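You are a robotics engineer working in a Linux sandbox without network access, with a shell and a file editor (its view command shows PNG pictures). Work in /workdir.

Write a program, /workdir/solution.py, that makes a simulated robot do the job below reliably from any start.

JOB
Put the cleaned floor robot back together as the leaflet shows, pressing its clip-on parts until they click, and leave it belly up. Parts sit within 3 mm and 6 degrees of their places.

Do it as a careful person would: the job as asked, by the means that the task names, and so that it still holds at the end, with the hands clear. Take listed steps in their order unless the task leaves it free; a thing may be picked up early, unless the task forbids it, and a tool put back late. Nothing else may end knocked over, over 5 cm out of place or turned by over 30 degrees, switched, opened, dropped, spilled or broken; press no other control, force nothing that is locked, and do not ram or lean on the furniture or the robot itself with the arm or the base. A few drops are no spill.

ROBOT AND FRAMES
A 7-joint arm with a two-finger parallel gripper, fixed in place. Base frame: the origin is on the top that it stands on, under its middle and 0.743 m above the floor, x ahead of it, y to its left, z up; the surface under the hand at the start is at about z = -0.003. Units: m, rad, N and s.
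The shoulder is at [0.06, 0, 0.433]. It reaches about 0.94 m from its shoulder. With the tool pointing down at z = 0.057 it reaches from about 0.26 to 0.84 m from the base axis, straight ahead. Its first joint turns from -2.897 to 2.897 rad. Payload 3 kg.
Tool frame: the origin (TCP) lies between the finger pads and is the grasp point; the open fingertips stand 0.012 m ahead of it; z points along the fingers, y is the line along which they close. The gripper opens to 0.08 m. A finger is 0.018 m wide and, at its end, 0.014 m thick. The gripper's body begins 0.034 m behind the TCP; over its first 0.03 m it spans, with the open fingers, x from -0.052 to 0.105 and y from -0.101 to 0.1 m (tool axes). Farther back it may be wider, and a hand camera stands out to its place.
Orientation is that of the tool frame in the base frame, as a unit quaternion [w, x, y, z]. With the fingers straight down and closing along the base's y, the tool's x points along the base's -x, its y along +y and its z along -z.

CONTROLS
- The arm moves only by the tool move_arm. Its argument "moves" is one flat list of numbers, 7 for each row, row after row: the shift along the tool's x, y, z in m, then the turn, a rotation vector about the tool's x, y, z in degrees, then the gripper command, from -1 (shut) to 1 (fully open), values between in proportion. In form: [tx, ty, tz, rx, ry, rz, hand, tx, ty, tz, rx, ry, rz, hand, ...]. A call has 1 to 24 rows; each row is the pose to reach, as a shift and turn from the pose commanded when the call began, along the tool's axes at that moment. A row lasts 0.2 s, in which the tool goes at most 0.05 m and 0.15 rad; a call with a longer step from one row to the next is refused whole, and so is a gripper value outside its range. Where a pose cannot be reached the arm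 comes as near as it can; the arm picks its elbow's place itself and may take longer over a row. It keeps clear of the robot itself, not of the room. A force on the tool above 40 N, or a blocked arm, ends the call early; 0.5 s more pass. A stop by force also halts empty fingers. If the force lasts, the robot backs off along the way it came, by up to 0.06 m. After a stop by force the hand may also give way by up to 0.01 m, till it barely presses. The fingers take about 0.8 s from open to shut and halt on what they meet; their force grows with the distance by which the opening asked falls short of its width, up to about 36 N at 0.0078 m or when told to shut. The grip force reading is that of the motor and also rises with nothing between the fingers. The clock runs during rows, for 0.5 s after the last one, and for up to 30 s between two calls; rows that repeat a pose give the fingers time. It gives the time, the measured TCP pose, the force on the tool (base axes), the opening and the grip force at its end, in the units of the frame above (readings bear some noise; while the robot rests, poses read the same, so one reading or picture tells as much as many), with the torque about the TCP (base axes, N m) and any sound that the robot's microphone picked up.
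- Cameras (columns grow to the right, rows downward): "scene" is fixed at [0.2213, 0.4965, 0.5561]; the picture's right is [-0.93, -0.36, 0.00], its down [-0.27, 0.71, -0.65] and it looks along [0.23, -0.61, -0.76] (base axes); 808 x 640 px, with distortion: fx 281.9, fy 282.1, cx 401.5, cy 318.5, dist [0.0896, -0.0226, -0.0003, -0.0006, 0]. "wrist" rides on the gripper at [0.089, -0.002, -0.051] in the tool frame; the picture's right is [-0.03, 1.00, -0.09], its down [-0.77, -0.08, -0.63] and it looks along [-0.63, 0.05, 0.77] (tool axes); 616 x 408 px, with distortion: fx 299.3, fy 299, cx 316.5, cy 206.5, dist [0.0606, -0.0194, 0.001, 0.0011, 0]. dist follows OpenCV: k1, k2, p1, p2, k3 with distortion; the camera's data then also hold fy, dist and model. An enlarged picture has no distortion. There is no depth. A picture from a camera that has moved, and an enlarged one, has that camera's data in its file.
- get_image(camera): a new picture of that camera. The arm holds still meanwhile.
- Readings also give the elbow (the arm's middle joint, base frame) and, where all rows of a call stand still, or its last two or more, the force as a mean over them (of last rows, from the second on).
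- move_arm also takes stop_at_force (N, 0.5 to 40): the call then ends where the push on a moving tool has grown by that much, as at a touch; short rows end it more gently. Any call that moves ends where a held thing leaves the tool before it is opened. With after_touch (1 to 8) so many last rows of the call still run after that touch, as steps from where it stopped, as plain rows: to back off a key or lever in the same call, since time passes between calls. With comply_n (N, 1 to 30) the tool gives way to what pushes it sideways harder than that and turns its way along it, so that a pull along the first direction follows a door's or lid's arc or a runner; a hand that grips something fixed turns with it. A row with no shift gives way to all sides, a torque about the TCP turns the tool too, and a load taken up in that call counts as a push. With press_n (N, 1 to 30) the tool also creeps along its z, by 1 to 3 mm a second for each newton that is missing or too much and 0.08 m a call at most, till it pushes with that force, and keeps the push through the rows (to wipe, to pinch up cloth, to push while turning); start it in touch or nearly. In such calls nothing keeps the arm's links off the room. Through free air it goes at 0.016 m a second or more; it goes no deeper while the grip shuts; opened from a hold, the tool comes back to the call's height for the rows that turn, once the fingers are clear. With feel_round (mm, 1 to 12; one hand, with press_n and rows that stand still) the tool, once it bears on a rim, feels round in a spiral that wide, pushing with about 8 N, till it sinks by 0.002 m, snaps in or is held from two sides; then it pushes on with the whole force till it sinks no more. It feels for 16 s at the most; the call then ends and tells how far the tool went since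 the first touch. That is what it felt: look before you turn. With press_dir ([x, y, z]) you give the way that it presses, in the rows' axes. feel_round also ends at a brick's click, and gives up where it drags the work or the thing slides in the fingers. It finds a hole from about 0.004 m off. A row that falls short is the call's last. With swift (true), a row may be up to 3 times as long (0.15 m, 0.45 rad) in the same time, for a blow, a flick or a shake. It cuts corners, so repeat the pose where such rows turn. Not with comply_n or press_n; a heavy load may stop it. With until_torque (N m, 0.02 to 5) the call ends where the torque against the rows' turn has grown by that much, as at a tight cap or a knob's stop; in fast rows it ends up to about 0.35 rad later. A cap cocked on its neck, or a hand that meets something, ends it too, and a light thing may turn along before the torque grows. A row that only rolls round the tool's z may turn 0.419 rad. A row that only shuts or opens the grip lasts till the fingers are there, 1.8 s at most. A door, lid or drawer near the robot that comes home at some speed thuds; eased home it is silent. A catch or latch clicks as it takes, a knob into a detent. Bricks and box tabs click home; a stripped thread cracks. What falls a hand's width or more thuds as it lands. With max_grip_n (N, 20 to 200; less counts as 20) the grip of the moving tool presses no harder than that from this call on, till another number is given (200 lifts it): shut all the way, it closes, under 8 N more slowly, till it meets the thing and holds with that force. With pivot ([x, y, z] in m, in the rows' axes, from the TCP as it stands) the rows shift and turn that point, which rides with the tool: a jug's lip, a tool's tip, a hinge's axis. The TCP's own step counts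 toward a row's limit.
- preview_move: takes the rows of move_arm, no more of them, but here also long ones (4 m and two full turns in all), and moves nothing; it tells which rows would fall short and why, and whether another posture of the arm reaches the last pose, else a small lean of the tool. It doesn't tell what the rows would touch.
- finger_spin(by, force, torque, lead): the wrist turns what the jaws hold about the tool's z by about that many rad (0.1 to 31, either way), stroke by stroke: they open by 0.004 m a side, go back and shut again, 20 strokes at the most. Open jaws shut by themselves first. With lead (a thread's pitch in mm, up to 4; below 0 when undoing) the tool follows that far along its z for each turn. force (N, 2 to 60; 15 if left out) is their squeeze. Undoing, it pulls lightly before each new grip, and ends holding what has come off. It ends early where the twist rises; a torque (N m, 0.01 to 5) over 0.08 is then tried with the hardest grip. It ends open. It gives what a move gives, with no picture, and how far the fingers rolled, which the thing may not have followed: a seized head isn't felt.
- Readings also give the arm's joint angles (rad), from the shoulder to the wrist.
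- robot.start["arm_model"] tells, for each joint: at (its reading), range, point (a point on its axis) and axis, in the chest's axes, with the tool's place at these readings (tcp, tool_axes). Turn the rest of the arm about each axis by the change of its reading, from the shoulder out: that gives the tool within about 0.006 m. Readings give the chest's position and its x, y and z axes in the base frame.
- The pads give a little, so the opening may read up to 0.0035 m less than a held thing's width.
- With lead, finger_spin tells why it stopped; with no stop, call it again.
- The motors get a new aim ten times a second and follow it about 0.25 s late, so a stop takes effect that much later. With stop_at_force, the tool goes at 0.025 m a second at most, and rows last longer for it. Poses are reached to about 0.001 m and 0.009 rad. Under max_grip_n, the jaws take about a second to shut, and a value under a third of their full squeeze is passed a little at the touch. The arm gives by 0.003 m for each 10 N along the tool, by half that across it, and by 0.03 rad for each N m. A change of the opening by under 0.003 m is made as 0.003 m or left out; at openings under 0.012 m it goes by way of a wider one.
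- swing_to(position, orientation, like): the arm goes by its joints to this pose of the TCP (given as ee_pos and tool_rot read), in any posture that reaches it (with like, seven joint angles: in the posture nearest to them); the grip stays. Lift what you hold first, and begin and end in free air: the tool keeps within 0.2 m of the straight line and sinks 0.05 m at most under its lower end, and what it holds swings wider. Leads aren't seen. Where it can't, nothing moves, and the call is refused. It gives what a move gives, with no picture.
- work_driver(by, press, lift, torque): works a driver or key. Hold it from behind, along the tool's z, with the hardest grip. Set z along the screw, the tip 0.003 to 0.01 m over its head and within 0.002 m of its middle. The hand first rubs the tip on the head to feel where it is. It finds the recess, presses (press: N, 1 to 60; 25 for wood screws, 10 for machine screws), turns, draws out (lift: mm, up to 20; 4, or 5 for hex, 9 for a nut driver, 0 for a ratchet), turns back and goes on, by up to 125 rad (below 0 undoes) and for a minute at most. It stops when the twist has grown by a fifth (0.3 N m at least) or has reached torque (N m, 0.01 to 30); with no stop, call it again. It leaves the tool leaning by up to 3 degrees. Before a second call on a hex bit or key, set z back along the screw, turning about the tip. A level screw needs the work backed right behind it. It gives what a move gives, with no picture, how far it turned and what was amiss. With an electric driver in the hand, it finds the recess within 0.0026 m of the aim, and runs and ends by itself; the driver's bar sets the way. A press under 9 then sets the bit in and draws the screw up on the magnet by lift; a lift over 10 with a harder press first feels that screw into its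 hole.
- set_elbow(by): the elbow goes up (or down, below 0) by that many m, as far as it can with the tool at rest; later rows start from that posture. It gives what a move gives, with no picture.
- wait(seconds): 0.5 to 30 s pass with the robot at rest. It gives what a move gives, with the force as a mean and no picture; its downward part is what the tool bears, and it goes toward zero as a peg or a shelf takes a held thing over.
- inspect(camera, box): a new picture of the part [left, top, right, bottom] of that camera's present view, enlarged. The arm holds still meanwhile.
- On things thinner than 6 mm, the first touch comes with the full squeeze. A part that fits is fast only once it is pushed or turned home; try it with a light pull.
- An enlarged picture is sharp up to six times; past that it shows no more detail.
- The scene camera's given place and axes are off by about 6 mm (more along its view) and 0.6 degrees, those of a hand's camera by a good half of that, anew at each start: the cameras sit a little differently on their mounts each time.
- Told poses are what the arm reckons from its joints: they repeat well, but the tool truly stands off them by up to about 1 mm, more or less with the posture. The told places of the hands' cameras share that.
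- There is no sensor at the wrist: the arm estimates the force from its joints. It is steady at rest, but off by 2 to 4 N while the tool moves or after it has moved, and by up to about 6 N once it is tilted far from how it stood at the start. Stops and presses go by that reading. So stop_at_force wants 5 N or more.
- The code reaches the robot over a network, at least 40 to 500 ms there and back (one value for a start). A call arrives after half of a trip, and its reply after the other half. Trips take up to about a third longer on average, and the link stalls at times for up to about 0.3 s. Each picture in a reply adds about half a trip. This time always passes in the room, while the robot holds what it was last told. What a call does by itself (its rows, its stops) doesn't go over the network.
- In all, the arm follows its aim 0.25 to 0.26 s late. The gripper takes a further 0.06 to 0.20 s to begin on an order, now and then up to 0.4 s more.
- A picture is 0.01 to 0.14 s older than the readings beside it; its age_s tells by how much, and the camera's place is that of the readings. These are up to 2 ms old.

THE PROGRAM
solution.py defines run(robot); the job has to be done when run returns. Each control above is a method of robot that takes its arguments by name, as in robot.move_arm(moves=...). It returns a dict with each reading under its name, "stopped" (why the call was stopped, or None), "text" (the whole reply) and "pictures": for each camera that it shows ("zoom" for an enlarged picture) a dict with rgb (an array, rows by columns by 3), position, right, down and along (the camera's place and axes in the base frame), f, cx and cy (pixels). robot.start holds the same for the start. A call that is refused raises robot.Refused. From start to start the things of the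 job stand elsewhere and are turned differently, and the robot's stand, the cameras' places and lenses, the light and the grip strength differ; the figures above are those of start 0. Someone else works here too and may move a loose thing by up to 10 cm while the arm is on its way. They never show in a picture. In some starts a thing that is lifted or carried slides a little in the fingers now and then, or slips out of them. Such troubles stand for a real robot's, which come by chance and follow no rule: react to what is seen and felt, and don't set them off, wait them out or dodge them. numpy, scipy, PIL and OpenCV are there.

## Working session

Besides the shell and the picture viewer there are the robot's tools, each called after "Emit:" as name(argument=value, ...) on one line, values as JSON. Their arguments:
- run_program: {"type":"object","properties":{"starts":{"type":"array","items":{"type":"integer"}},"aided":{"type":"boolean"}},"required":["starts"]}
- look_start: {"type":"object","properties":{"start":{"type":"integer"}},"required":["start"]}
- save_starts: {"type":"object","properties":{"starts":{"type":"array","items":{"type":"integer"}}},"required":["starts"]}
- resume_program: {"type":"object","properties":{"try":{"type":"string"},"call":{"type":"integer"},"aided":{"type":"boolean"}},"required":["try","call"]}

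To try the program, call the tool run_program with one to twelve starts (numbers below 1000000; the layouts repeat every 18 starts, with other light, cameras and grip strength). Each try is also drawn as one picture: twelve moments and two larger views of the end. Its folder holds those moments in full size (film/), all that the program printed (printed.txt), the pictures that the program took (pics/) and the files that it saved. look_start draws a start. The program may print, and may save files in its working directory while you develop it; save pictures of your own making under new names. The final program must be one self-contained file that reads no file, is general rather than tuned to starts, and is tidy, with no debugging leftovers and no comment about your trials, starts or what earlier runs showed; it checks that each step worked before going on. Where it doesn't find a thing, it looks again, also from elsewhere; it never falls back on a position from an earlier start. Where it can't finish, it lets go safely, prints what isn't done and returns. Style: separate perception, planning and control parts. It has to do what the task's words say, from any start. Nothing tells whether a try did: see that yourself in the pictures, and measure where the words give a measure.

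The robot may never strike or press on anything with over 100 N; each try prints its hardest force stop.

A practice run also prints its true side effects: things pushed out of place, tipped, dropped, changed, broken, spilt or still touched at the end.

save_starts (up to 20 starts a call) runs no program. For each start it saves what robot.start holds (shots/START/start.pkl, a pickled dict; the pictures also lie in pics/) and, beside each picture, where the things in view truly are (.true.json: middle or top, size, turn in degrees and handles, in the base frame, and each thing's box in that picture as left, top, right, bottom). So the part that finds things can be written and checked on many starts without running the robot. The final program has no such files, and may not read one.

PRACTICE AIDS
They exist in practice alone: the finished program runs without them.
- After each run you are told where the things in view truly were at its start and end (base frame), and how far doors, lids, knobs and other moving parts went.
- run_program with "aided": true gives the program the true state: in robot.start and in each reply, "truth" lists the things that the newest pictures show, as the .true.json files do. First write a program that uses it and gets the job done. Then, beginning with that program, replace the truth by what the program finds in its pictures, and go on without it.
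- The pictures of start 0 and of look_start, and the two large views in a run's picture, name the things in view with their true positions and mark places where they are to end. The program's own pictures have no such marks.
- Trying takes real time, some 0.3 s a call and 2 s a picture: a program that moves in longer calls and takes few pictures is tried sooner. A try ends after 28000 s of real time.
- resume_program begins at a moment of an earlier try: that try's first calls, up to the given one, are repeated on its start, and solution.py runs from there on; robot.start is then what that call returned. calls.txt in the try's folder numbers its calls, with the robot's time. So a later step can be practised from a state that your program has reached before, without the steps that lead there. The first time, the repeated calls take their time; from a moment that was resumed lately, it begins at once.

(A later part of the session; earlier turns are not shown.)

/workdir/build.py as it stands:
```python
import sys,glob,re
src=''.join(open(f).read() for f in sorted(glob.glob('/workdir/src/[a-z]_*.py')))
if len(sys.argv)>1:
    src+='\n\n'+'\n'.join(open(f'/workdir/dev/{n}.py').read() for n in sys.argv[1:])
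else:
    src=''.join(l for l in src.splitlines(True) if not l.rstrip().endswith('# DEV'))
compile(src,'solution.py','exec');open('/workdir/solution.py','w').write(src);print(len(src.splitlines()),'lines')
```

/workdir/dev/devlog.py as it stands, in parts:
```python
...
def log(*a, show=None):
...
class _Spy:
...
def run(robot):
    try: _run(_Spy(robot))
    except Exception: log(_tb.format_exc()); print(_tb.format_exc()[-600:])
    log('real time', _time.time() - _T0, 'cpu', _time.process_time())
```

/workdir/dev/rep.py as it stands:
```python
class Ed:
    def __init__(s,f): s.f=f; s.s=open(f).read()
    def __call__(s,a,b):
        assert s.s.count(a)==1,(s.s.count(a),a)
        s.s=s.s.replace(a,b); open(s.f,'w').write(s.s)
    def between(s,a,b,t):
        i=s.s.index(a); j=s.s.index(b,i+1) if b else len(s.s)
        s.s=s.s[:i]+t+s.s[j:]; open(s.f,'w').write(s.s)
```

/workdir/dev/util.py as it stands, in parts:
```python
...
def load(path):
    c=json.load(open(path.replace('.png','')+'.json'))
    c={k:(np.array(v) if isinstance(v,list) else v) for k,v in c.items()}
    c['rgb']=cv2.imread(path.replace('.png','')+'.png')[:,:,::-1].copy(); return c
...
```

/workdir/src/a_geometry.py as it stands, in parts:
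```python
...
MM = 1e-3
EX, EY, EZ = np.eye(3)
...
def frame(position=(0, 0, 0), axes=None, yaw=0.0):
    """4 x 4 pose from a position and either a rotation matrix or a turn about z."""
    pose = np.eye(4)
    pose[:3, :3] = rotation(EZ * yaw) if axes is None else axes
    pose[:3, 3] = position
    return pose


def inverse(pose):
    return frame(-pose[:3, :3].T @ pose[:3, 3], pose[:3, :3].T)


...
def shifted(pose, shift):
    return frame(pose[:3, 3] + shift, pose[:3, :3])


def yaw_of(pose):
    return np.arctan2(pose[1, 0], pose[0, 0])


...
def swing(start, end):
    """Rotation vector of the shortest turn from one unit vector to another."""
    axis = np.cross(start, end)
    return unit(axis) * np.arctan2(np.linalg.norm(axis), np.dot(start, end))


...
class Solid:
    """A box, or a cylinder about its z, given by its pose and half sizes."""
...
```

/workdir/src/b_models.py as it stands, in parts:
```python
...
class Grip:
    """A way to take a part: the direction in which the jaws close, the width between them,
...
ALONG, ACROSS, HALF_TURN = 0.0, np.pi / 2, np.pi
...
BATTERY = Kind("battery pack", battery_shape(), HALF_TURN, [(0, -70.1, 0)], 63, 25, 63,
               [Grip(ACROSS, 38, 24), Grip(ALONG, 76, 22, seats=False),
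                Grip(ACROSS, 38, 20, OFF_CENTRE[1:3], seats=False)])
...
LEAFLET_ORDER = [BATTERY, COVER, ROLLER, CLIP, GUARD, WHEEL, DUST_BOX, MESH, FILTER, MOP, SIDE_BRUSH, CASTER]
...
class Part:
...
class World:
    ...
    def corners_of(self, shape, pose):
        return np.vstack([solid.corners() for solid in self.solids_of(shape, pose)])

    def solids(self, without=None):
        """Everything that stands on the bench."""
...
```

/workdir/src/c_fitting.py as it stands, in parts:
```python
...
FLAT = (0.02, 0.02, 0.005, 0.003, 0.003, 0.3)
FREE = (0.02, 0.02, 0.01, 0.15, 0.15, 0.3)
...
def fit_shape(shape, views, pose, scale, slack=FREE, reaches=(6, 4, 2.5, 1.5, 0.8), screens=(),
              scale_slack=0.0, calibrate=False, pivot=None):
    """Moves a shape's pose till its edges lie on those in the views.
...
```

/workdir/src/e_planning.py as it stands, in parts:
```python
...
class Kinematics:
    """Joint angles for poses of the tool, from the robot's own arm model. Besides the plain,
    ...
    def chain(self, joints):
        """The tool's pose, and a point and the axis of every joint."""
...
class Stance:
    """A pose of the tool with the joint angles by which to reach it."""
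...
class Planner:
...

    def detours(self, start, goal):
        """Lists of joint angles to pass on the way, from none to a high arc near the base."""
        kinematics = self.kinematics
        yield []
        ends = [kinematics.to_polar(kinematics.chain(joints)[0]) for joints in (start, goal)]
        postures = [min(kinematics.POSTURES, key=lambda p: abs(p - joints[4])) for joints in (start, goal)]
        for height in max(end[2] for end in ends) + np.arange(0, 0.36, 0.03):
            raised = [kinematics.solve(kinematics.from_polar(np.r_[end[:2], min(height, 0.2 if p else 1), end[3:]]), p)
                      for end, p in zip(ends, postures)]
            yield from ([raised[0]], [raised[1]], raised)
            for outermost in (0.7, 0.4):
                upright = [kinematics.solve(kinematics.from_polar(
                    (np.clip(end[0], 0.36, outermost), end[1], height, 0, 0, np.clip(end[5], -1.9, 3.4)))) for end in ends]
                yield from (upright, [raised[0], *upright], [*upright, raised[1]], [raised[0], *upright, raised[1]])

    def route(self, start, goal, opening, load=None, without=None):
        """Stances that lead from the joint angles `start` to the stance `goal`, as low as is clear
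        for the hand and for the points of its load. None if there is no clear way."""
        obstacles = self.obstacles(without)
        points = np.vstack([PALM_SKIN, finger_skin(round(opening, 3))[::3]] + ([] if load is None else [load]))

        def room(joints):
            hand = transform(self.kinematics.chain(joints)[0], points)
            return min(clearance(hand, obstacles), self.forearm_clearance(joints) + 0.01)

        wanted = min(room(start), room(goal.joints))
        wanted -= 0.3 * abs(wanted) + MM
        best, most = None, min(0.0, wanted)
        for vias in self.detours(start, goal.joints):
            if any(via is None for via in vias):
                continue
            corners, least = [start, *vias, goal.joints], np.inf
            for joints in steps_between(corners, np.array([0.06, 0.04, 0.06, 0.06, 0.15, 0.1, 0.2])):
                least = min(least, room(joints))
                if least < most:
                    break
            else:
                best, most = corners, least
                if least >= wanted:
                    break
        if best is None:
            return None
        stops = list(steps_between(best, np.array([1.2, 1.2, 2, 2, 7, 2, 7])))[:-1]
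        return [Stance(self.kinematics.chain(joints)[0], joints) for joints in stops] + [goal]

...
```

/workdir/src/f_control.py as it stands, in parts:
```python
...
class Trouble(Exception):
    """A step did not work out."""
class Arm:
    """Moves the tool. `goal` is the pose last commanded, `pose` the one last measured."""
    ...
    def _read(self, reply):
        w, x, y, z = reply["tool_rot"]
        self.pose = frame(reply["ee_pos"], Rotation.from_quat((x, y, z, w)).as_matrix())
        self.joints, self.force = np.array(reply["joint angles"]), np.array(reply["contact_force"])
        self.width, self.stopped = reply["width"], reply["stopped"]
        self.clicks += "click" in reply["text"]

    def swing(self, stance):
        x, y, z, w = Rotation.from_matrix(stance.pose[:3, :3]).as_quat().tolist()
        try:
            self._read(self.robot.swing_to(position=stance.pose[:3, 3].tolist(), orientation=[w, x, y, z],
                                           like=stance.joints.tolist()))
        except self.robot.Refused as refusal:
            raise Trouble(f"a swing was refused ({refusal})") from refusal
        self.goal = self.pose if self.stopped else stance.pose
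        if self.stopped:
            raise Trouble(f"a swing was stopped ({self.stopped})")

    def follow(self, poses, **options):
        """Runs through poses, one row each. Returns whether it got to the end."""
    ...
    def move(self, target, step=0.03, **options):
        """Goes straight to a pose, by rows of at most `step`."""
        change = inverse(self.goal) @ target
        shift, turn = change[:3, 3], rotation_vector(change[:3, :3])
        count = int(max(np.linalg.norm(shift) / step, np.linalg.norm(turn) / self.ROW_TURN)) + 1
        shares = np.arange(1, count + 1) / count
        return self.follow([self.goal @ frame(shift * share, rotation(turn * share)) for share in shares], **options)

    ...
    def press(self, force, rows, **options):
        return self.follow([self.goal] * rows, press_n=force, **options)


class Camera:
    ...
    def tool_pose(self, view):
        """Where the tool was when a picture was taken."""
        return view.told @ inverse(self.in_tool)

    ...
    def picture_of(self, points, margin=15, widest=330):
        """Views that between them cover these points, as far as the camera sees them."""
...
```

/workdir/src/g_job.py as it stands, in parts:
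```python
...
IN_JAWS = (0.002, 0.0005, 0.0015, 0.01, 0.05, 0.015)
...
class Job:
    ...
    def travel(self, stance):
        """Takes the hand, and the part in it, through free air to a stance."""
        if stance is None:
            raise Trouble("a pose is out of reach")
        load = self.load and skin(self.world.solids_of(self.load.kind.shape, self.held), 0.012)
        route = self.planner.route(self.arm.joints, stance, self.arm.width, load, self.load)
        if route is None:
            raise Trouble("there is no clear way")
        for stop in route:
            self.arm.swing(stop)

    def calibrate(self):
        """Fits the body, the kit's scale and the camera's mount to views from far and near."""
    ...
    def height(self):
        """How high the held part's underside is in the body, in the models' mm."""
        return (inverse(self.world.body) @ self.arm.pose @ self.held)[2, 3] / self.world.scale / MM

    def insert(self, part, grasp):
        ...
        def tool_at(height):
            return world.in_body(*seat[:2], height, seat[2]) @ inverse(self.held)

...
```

```bash
cd /workdir; cat > dev/x1.py <<'E'
def run(robot):
    import pickle
    np.set_printoptions(precision=2,suppress=True,linewidth=200)
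    st=pickle.load(open('/workdir/shots/0/start.pkl','rb'));K=Kinematics(st);arm=Arm(robot)
    g=np.array([-0.27,0.34,0.22,2.68,2.62,-0.15,-0.87]);q0=arm.joints
    print(q0)
    for t in (1,.9,.75,.5,.25,.5,.75,1,0,1):
        q=q0+(g-q0)*t
        try: arm.swing(Stance(K.chain(q)[0],q)); print(t,q,arm.joints)
        except Trouble as e: print(t,e)
E
python3 build.py x1
```

```text
1179 lines
```

Emit:
resume_program(try="014_start0", call=34)

```text
start 0: the program ran to its end; ended at 59 s after 10 calls; force stops 0; side effects: vac battery is still touched; picture: runs/015_start0/film.png
truly, at the start (base frame, m): floor robot body middle [0.36, -0.066, 0.042], turned -104.0 degrees; battery pack middle [0.142, -0.341, 0.023], turned -88.0 degrees; brush roller middle [0.436, 0.285, 0.02], turned -101.0 degrees; dust box middle [0.251, 0.36, 0.027], turned 92.0 degrees; mesh screen middle [0.369, -0.314, 0.013], turned 74.0 degrees; pleated filter middle [0.273, -0.498, 0.013], turned 73.0 degrees; battery cover middle [0.119, -0.445, 0.012], turned 148.0 degrees; brush guard middle [0.531, 0.272, 0.015], turned -80.0 degrees; axle clip middle [0.322, 0.283, 0.013], turned 91.0 degrees; wheel module middle [0.356, 0.151, 0.036], turned -128.0 degrees; side brush middle [0.279, 0.201, 0.012], turned 47.0 degrees; axle clip middle [0.331, 0.388, 0.013], turned 87.0 degrees; wheel module middle [0.297, -0.247, 0.036], turned -133.0 degrees; side brush middle [0.282, -0.337, 0.012], turned -7.0 degrees; ball caster middle [0.358, 0.248, 0.02], turned 102.0 degrees; mop plate middle [0.435, -0.384, 0.012], turned -93.0 degrees
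truly, at the end (base frame, m): floor robot body middle [0.36, -0.066, 0.042], turned -104.0 degrees; battery pack middle [0.292, -0.051, 0.111], turned -104.0 degrees; brush roller middle [0.436, 0.285, 0.02], turned -101.0 degrees; dust box middle [0.251, 0.36, 0.027], turned 92.0 degrees; pleated filter middle [0.273, -0.498, 0.013], turned 73.0 degrees; battery cover middle [0.119, -0.445, 0.012], turned 148.0 degrees; brush guard middle [0.531, 0.272, 0.015], turned -80.0 degrees; axle clip middle [0.322, 0.283, 0.013], turned 91.0 degrees; wheel module middle [0.356, 0.151, 0.036], turned -128.0 degrees; side brush middle [0.279, 0.201, 0.012], turned 47.0 degrees; axle clip middle [0.331, 0.388, 0.013], turned 87.0 degrees; wheel module middle [0.297, -0.247, 0.036], turned -133.0 degrees; ball caster middle [0.358, 0.248, 0.02], turned 102.0 degrees; mop plate middle [0.435, -0.384, 0.012], turned -93.0 degrees; service mat middle [0.342, -0.058, 0.003], turned -101.0 degrees; leaflet middle [0.676, -0.027, 0.129], turned -101.0 degrees
[-1.35  0.27  0.01  2.83 -0.02  0.05  0.23]
1 a swing was refused (it found no way there; nothing moved)
0.9 a swing was refused (it found no way there; nothing moved)
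0.75 [-0.54  0.32  0.17  2.72  1.96 -0.1  -0.6 ] [-0.47  0.31  0.1   2.73  1.91 -0.08 -0.53]
0.5 [-0.81  0.3   0.11  2.75  1.3  -0.05 -0.32] [-0.8   0.3   0.11  2.75  1.31 -0.05 -0.33]
0.25 [-1.08  0.29  0.06  2.79  0.64  0.   -0.05] [-1.08  0.29  0.07  2.79  0.65  0.   -0.05]
0.5 [-0.81  0.3   0.11  2.75  1.3  -0.05 -0.32] [-0.81  0.3   0.12  2.75  1.3  -0.05 -0.33]
0.75 [-0.54  0.32  0.17  2.72  1.96 -0.1  -0.6 ] [-0.49  0.31  0.13  2.74  1.88 -0.08 -0.5 ]
1 [-0.27  0.34  0.22  2.68  2.62 -0.15 -0.87] [-0.27  0.34  0.24  2.69  2.55 -0.15 -0.77]
0 a swing was refused (it found no way there; nothing moved)
1 [-0.27  0.34  0.22  2.68  2.62 -0.15 -0.87] [-0.27  0.34  0.24  2.69  2.55 -0.15 -0.77]
```

```bash
cd /workdir; python3 - <<'E'
import sys;sys.path.insert(0,'/workdir/dev')
from rep import Ed
e=Ed('/workdir/src/f_control.py')
e('''    def swing(self, stance):
''','''    def swing(self, stance):
        """Goes to a stance by the joints. Returns False if the robot refuses to."""
''')
e('''        except self.robot.Refused as refusal:
            raise Trouble(f"a swing was refused ({refusal})") from refusal
''','''        except self.robot.Refused:
            return False
''')
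e('''({self.stopped})")
''','''({self.stopped})")
        return True
''')
e=Ed('/workdir/src/g_job.py')
e('''        for stop in route:
            self.arm.swing(stop)
''','''        while route:
            if self.arm.swing(route[0]):
                route.pop(0)
            elif np.abs(route[0].joints - self.arm.joints).max() > 0.15:
                log("refused", self.arm.joints, route[0].joints)  # DEV
                route.insert(0, self.planner.stance_at((self.arm.joints + route[0].joints) / 2))
            else:
                raise Trouble("the arm refuses the way")
''')
e=Ed('/workdir/src/e_planning.py')
e("[Stance(self.kinematics.chain(joints)[0], joints) for joints in stops]","[self.stance_at(joints) for joints in stops]")
e('''    def detours(''','''    def stance_at(self, joints):
        return Stance(self.kinematics.chain(joints)[0], joints)

    def detours(''')
e=Ed('/workdir/dev/devlog.py')
e("log(_tb.format_exc()); print(_tb.format_exc()[-600:])","log(' | '.join(l.strip() for l in _tb.format_exc().splitlines() if l.startswith('  File') or not l.startswith(' ')).replace('File \"solution.py\", line',''))")
E
python3 build.py aid aided devlog
```

```text
1232 lines
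```

Emit:
run_program(starts=[0], aided=true)

```text
start 0: the program ran to its end; ended at 169 s after 120 calls; force stops 1, the hardest at 48 N; side effects: vac body is still touched; vac roller is still touched; picture: runs/016_start0/film.png
truly, at the start (base frame, m): floor robot body middle [0.36, -0.066, 0.042], turned -104.0 degrees; battery pack middle [0.142, -0.341, 0.023], turned -88.0 degrees; brush roller middle [0.436, 0.285, 0.02], turned -101.0 degrees; dust box middle [0.251, 0.36, 0.027], turned 92.0 degrees; mesh screen middle [0.369, -0.314, 0.013], turned 74.0 degrees; pleated filter middle [0.273, -0.498, 0.013], turned 73.0 degrees; battery cover middle [0.119, -0.445, 0.012], turned 148.0 degrees; brush guard middle [0.531, 0.272, 0.015], turned -80.0 degrees; axle clip middle [0.322, 0.283, 0.013], turned 91.0 degrees; wheel module middle [0.356, 0.151, 0.036], turned -128.0 degrees; side brush middle [0.279, 0.201, 0.012], turned 47.0 degrees; axle clip middle [0.331, 0.388, 0.013], turned 87.0 degrees; wheel module middle [0.297, -0.247, 0.036], turned -133.0 degrees; side brush middle [0.282, -0.337, 0.012], turned -7.0 degrees; ball caster middle [0.358, 0.248, 0.02], turned 102.0 degrees; mop plate middle [0.435, -0.384, 0.012], turned -93.0 degrees
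truly, at the end (base frame, m): floor robot body middle [0.407, 0.333, 0.075], turned 151.0 degrees; brush roller middle [0.404, 0.323, 0.095], turned 151.0 degrees; dust box middle [0.253, 0.36, 0.029], turned 93.0 degrees; mesh screen middle [0.369, -0.314, 0.013], turned 74.0 degrees; pleated filter middle [0.273, -0.498, 0.013], turned 73.0 degrees; battery cover middle [0.442, 0.393, 0.102], turned -29.0 degrees; side brush middle [0.279, 0.201, 0.012], turned 47.0 degrees; wheel module middle [0.297, -0.247, 0.036], turned -133.0 degrees; side brush middle [0.282, -0.337, 0.012], turned -7.0 degrees; mop plate middle [0.435, -0.384, 0.012], turned -93.0 degrees; service mat middle [0.342, -0.058, 0.003], turned -101.0 degrees; leaflet middle [0.676, -0.027, 0.129], turned -101.0 degrees
```

```bash
cd /workdir; cat $(ls -d runs/* | tail -1)/log.txt | grep -v '> mean force[^|]*$' | cut -c1-250
```

```text
24 26: calibrated 0.94 0.968 <0.0 1.4 1.5|-0.2 0.2 -0.1> <360.0 -65.5 5.2|0.0 0.0 -103.6> 
26 34: measure battery pack 0.978 1 <3.4 -1.2 -4.1|-2.4 -3.3 -0.5>  #1
26 34: grasp 0.0108 True 0.0368 0.053 
28 36: measure battery pack 0.902 1 <-0.4 0.9 2.5|2.1 -0.2 0.3>  #2
31 42: gripped 0.0365 0.0368 [-0.1 -1.1 1.1] 
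34 44: refused [-1.26 0.281 -0.059 2.86 -0.002 -0.056 0.218] [-0.277 0.339 0.231 2.68 2.62 -0.153 -0.878] 
40 50: in hand 0.983 0.593 <-0.2 0.2 -1.9|0.0 3.6 0.0>  #3
40 50: body 0.948 0.13 <-0.1 0.1 -0.1|0.0 -0.0 0.1>  #4
45 52: in hand 0.987 0.535 <-0.2 0.0 0.0|0.1 -0.0 0.1>  #5
45 52: body 0.913 0.0938 <-0.3 -0.0 0.1|-0.0 0.0 -0.0>  #6
46 55: hover 64.94 [-0.3 0.3 -0.6] <0.2 0.2 0.0|0.0 0.3 0.2> 
47 57: entered 60.5 [-1.3 -0.8 -0.8] <0.0 0.5 -0.0|-0.0 0.4 0.0> 
48 59: lowered 41.91 [-1.1 -2.8 2.3] <-0.5 0.3 0.0|0.0 0.1 0.1> 
51 63: measure battery pack 0 0 <0.0 0.0 0.0|0.0 0.0 0.0> 
51 63: SEATED <0.0 0.0 24.2|0.0 0.0 0.0> 
55 70: measure battery cover 0.928 1 <-0.6 0.5 0.1|1.3 0.6 0.5>  #7
55 70: grasp 0.0266 True 0.0116 0.028 
57 73: measure battery cover 0.917 1 <-0.3 -0.1 0.5|-1.1 -1.0 -0.1>  #8
60 79: gripped 0.0107 0.0116 [-0.3 -1.6 1.4] 
65 87: refused [-0.218 0.342 0.01 2.78 0.012 0.021 1.58] [-0.183 0.387 0.144 2.66 2.62 -0.108 -0.863] 
71 92: in hand 0.951 0.253 <1.1 0.2 -0.5|-0.0 -0.6 -0.1>  #9
71 92: body 0.972 0.196 <0.0 -0.1 -0.2|0.0 0.0 -0.0>  #10
76 95: in hand 0.926 0.235 <-1.6 0.1 0.0|0.1 0.8 -0.1>  #11
76 95: body 0.941 0.158 <0.1 0.1 -0.0|-0.0 -0.0 -0.0>  #12
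77 98: hover 68.97 [0.1 -0.7 3.5] <0.3 0.2 -0.9|-0.2 0.2 0.0> 
78 99: entered 65.05 [0.2 -5.1 6.1] <-1.0 -0.1 -1.5|-0.2 0.2 0.0> 
79 105:   > mean force: [-0.3, -0.98, 8.41] | the tool went since the first touch: [0.0007, -0.0008, 0.0001] | stopped in row 5: it sank and bears again, or is held from two sides; the commanded pose is now the measured one 
79 105: felt 65.25 [-2.1 1 0.5] <-1.4 0.9 0.0|0.4 0.1 0.3> 
80 106: lowered 64.94 [-1.6 0.7 6.8] <-1.4 0.8 0.0|0.4 0.1 0.3> 
81 109:   > mean force: [-2.58, 2.73, 25.39] | heard: snap 
81 109: pressed 63.81 [-2.1 1.8 25.8] <-1.1 0.3 0.0|0.3 -0.1 0.2> 
82 110: eased 63.81 [-1.4 -0.5 3.6] <-1.2 0.4 0.0|0.3 -0.1 0.2> 
85 113: measure battery cover 0.963 0.212 <0.4 0.0 -0.3|0.0 0.8 -0.1>  #13
85 113: SEATED <0.4 0.0 61.4|0.0 0.8 -0.1> 
88 120: measure brush roller 0.933 1 <-0.5 0.3 1.2|2.3 0.3 0.5>  #14
88 120: grasp 0.0218 True 0.029 0.045 
91 122: measure brush roller 0.918 1 <0.2 1.9 0.1|7.1 -0.3 -0.0>  #15
94 128: gripped 0.0297 0.029 [-1.6 -0.6 2.4] 
101 133: in hand 0.922 0.39 <0.7 0.1 -0.9|-0.0 0.8 0.0>  #16
101 133: body 0.974 0.087 <0.3 -0.1 0.3|-0.1 0.0 -0.0>  #17
106 136: in hand 0.932 0.367 <-0.1 -0.1 0.2|-0.1 -0.2 -0.2>  #18
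106 136: body 0.978 0.0803 <0.2 0.1 -0.0|-0.0 0.0 -0.0>  #19
107 139: hover 56.02 [-0.6 0.6 0.2] <-0.1 -0.4 -0.5|-0.1 -0.3 -0.2> 
108 140: entered 51.16 [-0.3 0.2 0] <0.0 -0.3 -0.2|0.0 -0.2 -0.2> 
109 142: lowered 41.67 [0.5 1.7 7.9] <-0.1 -0.6 0.0|0.1 0.1 -0.2> 
110 145: pressed 41.15 [-6.3 3.1 26.5] <0.1 -0.7 0.0|0.1 0.1 -0.2> 
111 146: eased 40.94 [-1.4 -0.8 5.7] <0.1 -0.5 0.0|-0.1 0.1 -0.2> 
115 154: measure brush roller 0.565 0.0571 <-1.5 4.1 0.2|-0.2 -0.1 -3.8>  #20
115 154: SEATED <-1.5 4.1 39.8|-0.2 -0.1 -3.8> 
119 166: measure axle clip 0.465 1 <-6.8 -1.0 2.6|-3.6 -0.3 -0.4>  #21
119 166: grasp 0.233 True 0.029 0.045 
120 169:   > stops so far: 1, the hardest at 48 N | stopped: the force on the tool passed its limit at 48 N (the readings are from after the stop); the commanded pose is now the measured one 
120 169: Traceback (most recent call last): |  1230, in run |  1178, in run |  1174, in run |  1104, in pick |  1063, in travel |  968, in swing | <run_path>.Trouble: a swing was stopped (the force on the tool passed its limit at 48 N (the readings a
120 169: real time 202 cpu 6.75 
```

```bash
cd /workdir; cat > dev/show.py <<'E'
import sys,glob;sys.path.insert(0,'/workdir/dev')
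from util import *
d=sorted(glob.glob('/workdir/runs/*'+sys.argv[1]))[-1]
H=int(sys.argv[2]);rows=[[]];w=0
for n in sys.argv[3:]:
    i=cv2.imread(f'{d}/fit{int(n):03d}.jpg' if n.isdigit() else f'{d}/{n}');k=min(H/i.shape[0],1600/i.shape[1]);i=cv2.resize(i,None,fx=k,fy=k,interpolation=cv2.INTER_AREA)[:H,:1600]
    if w+i.shape[1]>1600: rows.append([]);w=0
    rows[-1].append(np.pad(i,((0,H-len(i)),(0,0),(0,0))));w+=i.shape[1]
rows=[np.hstack(r) for r in rows];W=max(r.shape[1] for r in rows)
cv2.imwrite('/workdir/v.png',np.vstack([np.pad(r,((0,3),(0,W-r.shape[1]),(0,0))) for r in rows]))
E
python3 dev/show.py 016_start0 290 2 3 5 9 11 18 20
```

```text
(no output)
```

View /workdir/v.png

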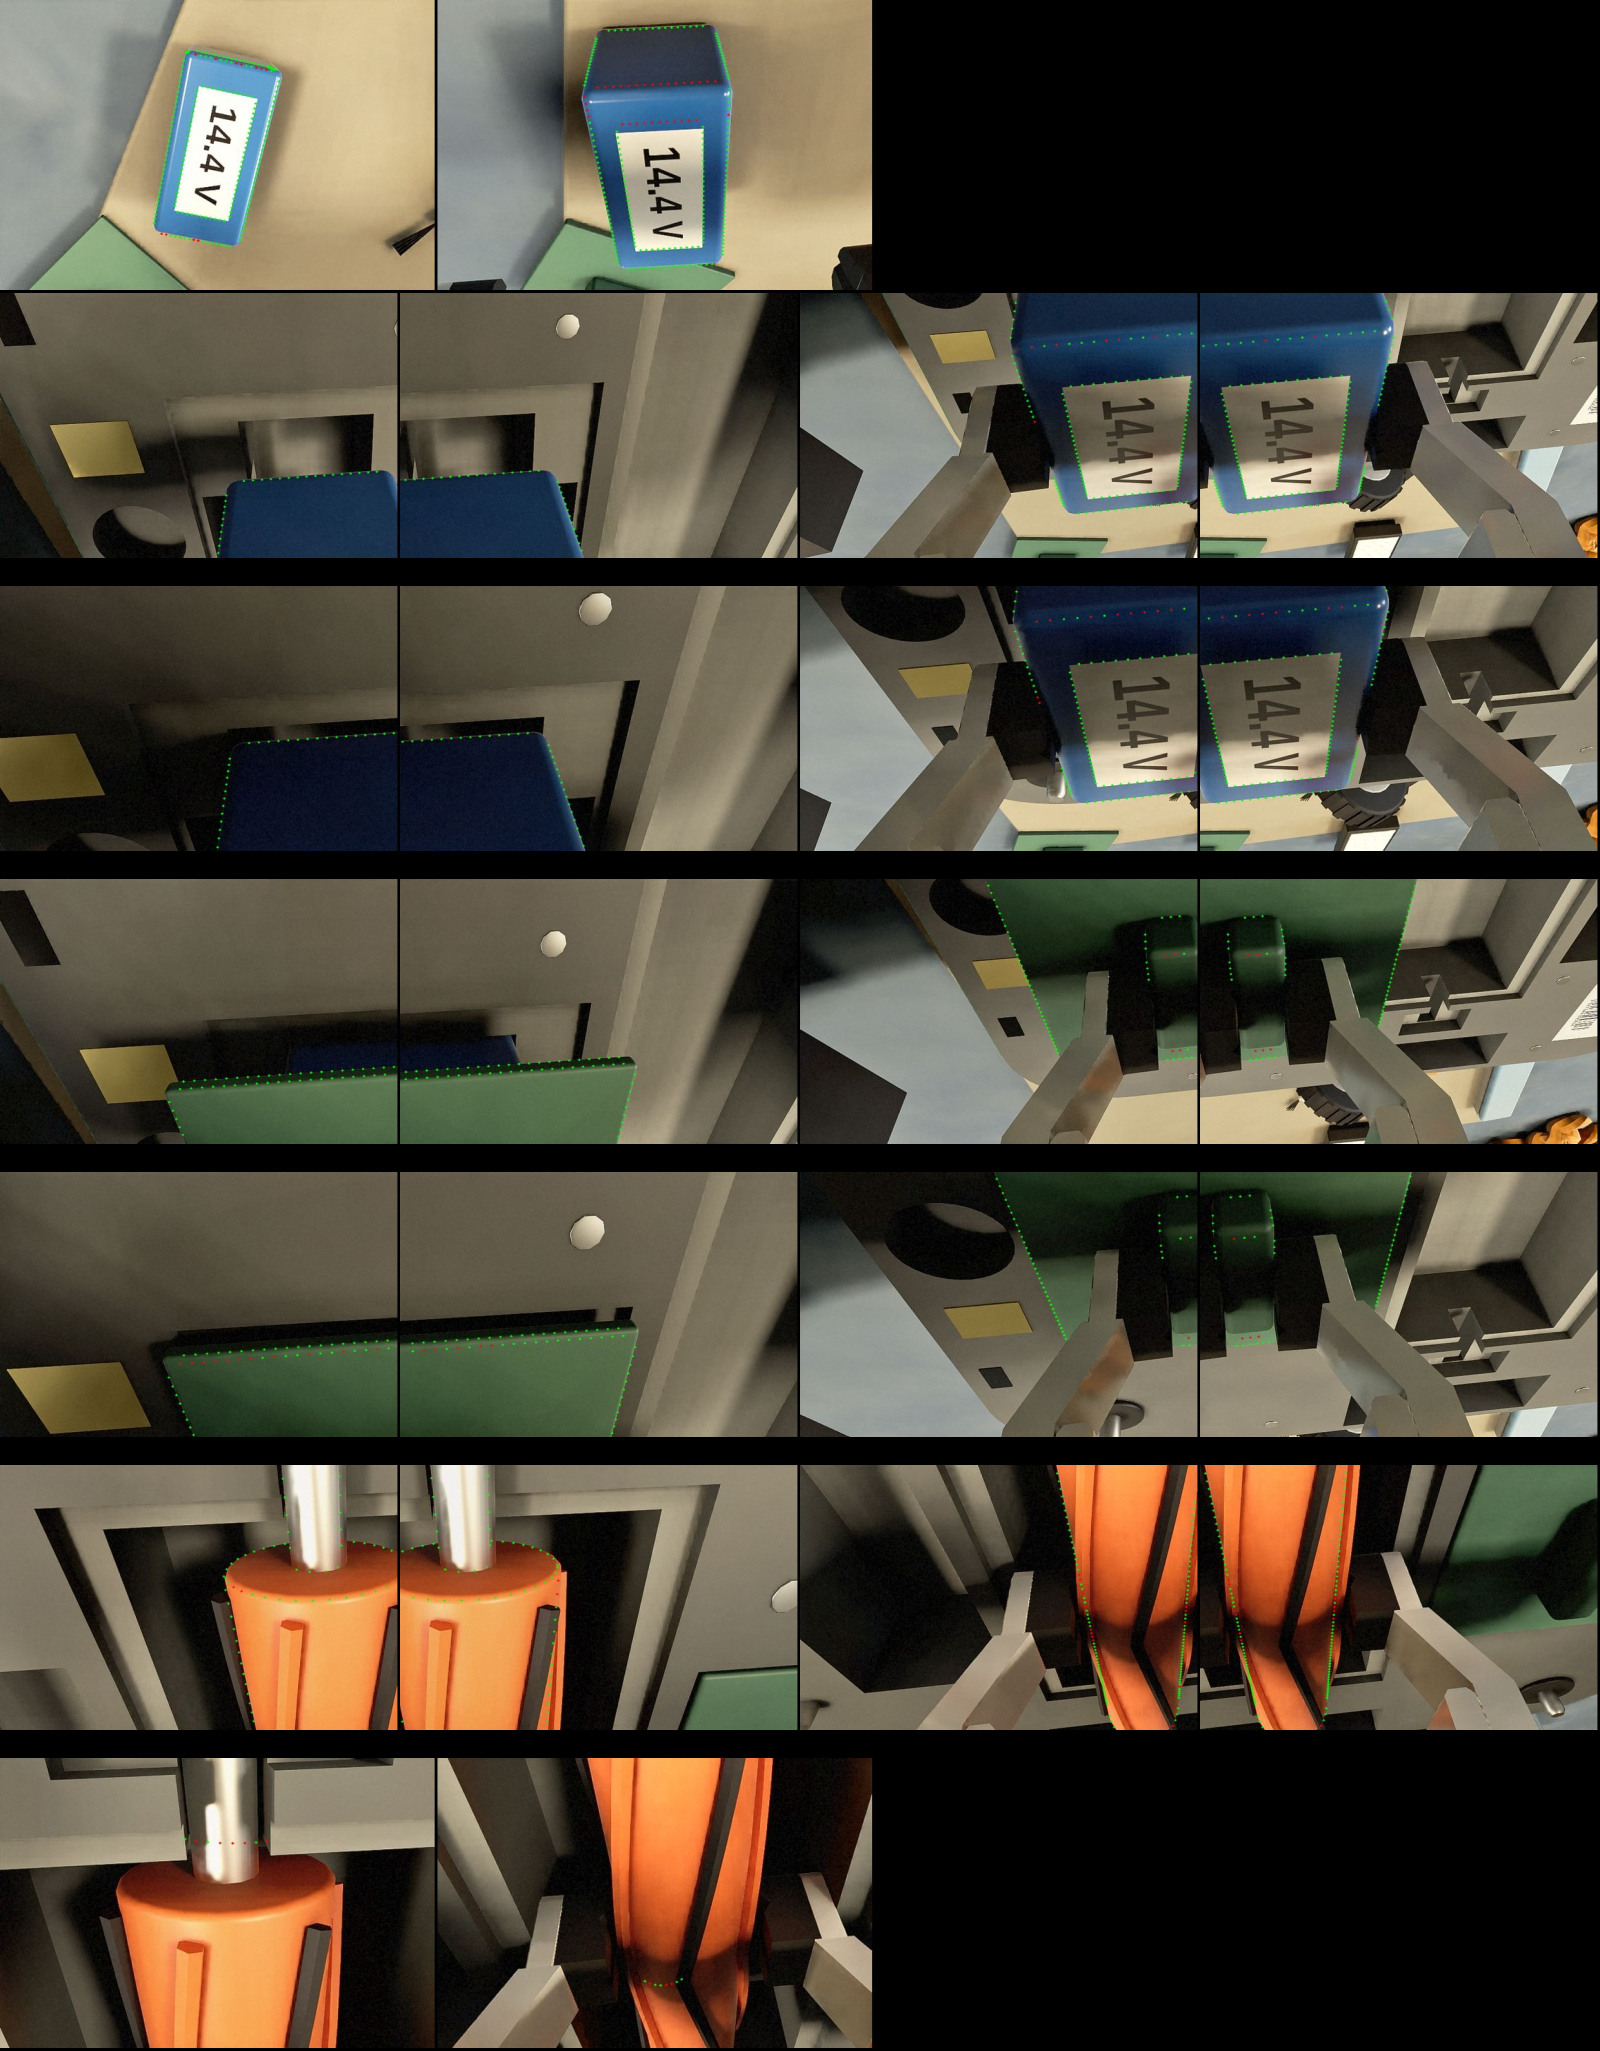

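```bash
cd /workdir; sed -n '32,36p' runs/016_start0/calls.txt; python3 - <<'E'
import sys;sys.path.insert(0,'/workdir/dev')
from rep import Ed
e=Ed('/workdir/src/b_models.py')
e("53.5, 39, 45,\n              [Grip(ACROSS, 30, 10), Grip(ACROSS, 30, 8,","53.5, 41, 63,\n              [Grip(ACROSS, 31, 11.5), Grip(ACROSS, 31, 8,")
e("[Grip(ACROSS, 38, 24), Grip(ALONG, 76, 22, seats=False),","[Grip(ACROSS, 38, 26), Grip(ALONG, 76, 26),")
e=Ed('/workdir/src/f_control.py')
e('''self.clicks += "click" in reply["text"]''','''self.clicks += any(sound in str(reply.get("heard")) for sound in ("snap", "click"))''')
e("margin=15, widest=330","margin=15, widest=450")
e=Ed('/workdir/src/g_job.py')
e("views += self.camera.picture_of(edge)","views += self.camera.picture_of(edge, widest=330)")
e('''        fit = fit_shape(part.kind.shape, views, part.pose, self.world.scale, FREE, reaches, screens)
''','''        level = frame(part.pose[:3, 3], yaw=yaw_of(part.pose))
        if not part.seat:
            level[2, 3] = self.world.body[2, 3]
        level = fit_shape(part.kind.shape, views, level, self.world.scale, FLAT, (8, 5, 3), screens).pose
        fit = max((fit_shape(part.kind.shape, views, pose, self.world.scale, FREE, widths, screens)
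                   for pose, widths in ((part.pose, reaches), (level, (2, 1.2, 0.8)))), key=lambda fit: fit.support)
''')
e('''        self.load, self.held = part, inverse(grasp.pose)
        arm.move(shifted(pose, 0.02 * EZ), 0.01)
''','''        self.load, self.held = part, shifted(inverse(grasp.pose), (inverse(arm.pose) @ pose)[:3, 3] * (1, 0, 1))
        arm.move(shifted(pose, 0.03 * EZ), 0.01)
        views = self.camera.picture_of(world.corners_of(shape, arm.pose @ self.held))
        tool = self.camera.tool_pose(views[-1])
        fit = fit_shape(shape, views, tool @ self.held, world.scale, IN_JAWS, (3, 2, 1, 0.6), pivot=tool)
        log("lifted", fit.support, fit.in_sight, inverse(tool) @ fit.pose @ inverse(self.held), show=fit)  # DEV
        self.held = inverse(tool) @ fit.pose
''')
e("IN_JAWS, (4, 2, 1, 0.6), pivot=tool)","IN_JAWS, (1.5, 1, 0.6), pivot=tool)")
e.between('''        arm.move(tool_at(kind.entry + 3), 0.01)''','''        part.pose, part.seat =''','''        arm.move(tool_at(kind.entry + 3), 0.01)
        log("hover", self.height(), arm.force, inverse(arm.goal) @ arm.pose)  # DEV
        arm.move(tool_at(max(kind.entry - 2.5, grasp.deepest)), 0.001)
        log("entered", self.height(), arm.force, inverse(arm.goal) @ arm.pose)  # DEV
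        if self.height() > kind.entry - 1.4 and grasp.deepest < kind.entry - 4:
            arm.press(10, 5, feel_round=3)
            log("felt", self.height(), arm.force, inverse(tool_at(self.height())) @ arm.pose)  # DEV
        if self.height() > grasp.deepest + 3:
            arm.move(shifted(arm.goal, EZ * (grasp.deepest - self.height()) * MM * world.scale), 0.002, stop_at_force=12)
            log("lowered", self.height(), arm.force, inverse(tool_at(self.height())) @ arm.pose)  # DEV
        if grasp.deepest < kind.home + 1:
            arm.press(28, 10)
            log("pressed", self.height(), arm.force, inverse(tool_at(self.height())) @ arm.pose)  # DEV
            arm.press(3, 5)
            log("eased", self.height(), arm.force, inverse(tool_at(self.height())) @ arm.pose)  # DEV
''')
e("self.height() if kind is not BATTERY else kind.home","self.height() if grasp.deepest < kind.home + 1 else kind.home")
e('''        arm.move(shifted(arm.goal, EZ * 0.04), 0.01)
''','''        arm.move(shifted(arm.goal, EZ * 0.04), 0.01)
        log("left", arm.force, arm.width, arm.clicks)  # DEV
''')
e('''        self.survey()
        self.calibrate()
''','''        if not self.world.parts:
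            self.survey()
            self.calibrate()
''')
e('''if part.kind is kind]:
                self.insert''','''if part.kind is kind and not part.seat]:
                checkpoint(self)  # DEV
                self.insert''')
e("screens = self.world.solids(part)","screens = [] if part.seat else self.world.solids(part)")
e=Ed('/workdir/dev/devlog.py')
e("_run = run\n",'''def checkpoint(job):
    w = job.world
    st = dict(body=w.body, scale=w.scale, parts=[(p.kind.name, p.pose, p.seat) for p in w.parts], clutter=[(s.pose, s.half, s.cylinder) for s in w.clutter],
              mount=job.camera.mount, in_tool=job.camera.in_tool, goal=job.arm.goal, opening=job.arm.opening, start=job.arm.robot.start, n=_N[0])
    _pickle.dump(st, open('ck%d.pkl' % _N[0], 'wb')); log('---- checkpoint')
def _resume(robot, path):
    st = _pickle.load(open(path, 'rb')); now = robot.start; robot.start = st['start']; job = Job(robot); job.arm._read(now); _N[0] = st['n']
    w = job.world; w.body, w.scale = st['body'], st['scale']; K = {k.name: k for k in LEAFLET_ORDER}
    w.parts = [Part(K[n], p, s) for n, p, s in st['parts']]; w.clutter = [Solid(*c) for c in st['clutter']]
    job.camera.mount[:] = st['mount']; job.arm.goal, job.arm.opening = st['goal'], st['opening']
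    job.run()
_run = run
''')
e("try: _run(_Spy(robot))","try: _resume(_Spy(robot), RESUME) if RESUME else _run(_Spy(robot))")
e=Ed('/workdir/build.py')
e("for n in sys.argv[1:])","for n in sys.argv[1:] if '/' not in n)\n    src+='\\nRESUME=%r\\n'%next(('/workdir/'+n for n in sys.argv[1:] if '/' in n),None)")
E
python3 build.py aid aided devlog; cat > lg <<'E'
#!/bin/bash
# lg [run-glob] [grep]
d=$(ls -d /workdir/runs/*$1 | tail -1); grep -v '> mean force[^|]*$' $d/log.txt | sed 's/mean force: [^|]*| //; s/; the commanded pose is now the measured one//; s/-0\.0\b/0/g; s/\b0\.0\b/0/g' | grep -E "${2:-.}" | cut -c1-${3:-220}
E
chmod +x lg
```

```text
32 42.8 s move_arm
33 44.3 s swing_to
34 47.1 s swing_to
35 49.9 s swing_to
36 50.1 s inspect
1256 lines
```

Emit:
run_program(starts=[0], aided=true)

```text
start 0: the program ran to its end; ended at 594 s after 352 calls; force stops 0; side effects: vac whisk0 was dropped, not set down; picture: runs/017_start0/film.png
truly, at the start (base frame, m): floor robot body middle [0.36, -0.066, 0.042], turned -104.0 degrees; battery pack middle [0.142, -0.341, 0.023], turned -88.0 degrees; brush roller middle [0.436, 0.285, 0.02], turned -101.0 degrees; dust box middle [0.251, 0.36, 0.027], turned 92.0 degrees; mesh screen middle [0.369, -0.314, 0.013], turned 74.0 degrees; pleated filter middle [0.273, -0.498, 0.013], turned 73.0 degrees; battery cover middle [0.119, -0.445, 0.012], turned 148.0 degrees; brush guard middle [0.531, 0.272, 0.015], turned -80.0 degrees; axle clip middle [0.322, 0.283, 0.013], turned 91.0 degrees; wheel module middle [0.356, 0.151, 0.036], turned -128.0 degrees; side brush middle [0.279, 0.201, 0.012], turned 47.0 degrees; axle clip middle [0.331, 0.388, 0.013], turned 87.0 degrees; wheel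 module middle [0.297, -0.247, 0.036], turned -133.0 degrees; side brush middle [0.282, -0.337, 0.012], turned -7.0 degrees; ball caster middle [0.358, 0.248, 0.02], turned 102.0 degrees; mop plate middle [0.435, -0.384, 0.012], turned -93.0 degrees
truly, at the end (base frame, m): floor robot body middle [0.359, -0.09, 0.042], turned -99.0 degrees; brush roller middle [0.371, -0.091, 0.058], turned -99.0 degrees; dust box middle [0.437, -0.103, 0.056], turned 81.0 degrees; mesh screen middle [0.346, -0.39, 0.013], turned 74.0 degrees; pleated filter middle [0.436, -0.103, 0.08], turned -99.0 degrees; battery cover middle [0.292, -0.079, 0.073], turned 81.0 degrees; brush guard middle [0.37, -0.091, 0.078], turned -99.0 degrees; wheel module middle [0.351, -0.212, 0.058], turned -99.0 degrees; side brush middle [0.259, 0.201, 0.012], turned 39.0 degrees; axle clip middle [0.385, -0.003, 0.073], turned 80.0 degrees; wheel module middle [0.39, 0.029, 0.06], turned -99.0 degrees; side brush middle [0.231, -0.152, 0.076], turned -102.0 degrees; ball caster middle [0.238, -0.03, 0.084], turned -81.0 degrees; mop plate middle [0.546, -0.114, 0.004], turned 79.0 degrees; service mat middle [0.342, -0.059, 0.003], turned -101.0 degrees; leaflet middle [0.676, -0.027, 0.129], turned -101.0 degrees
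```

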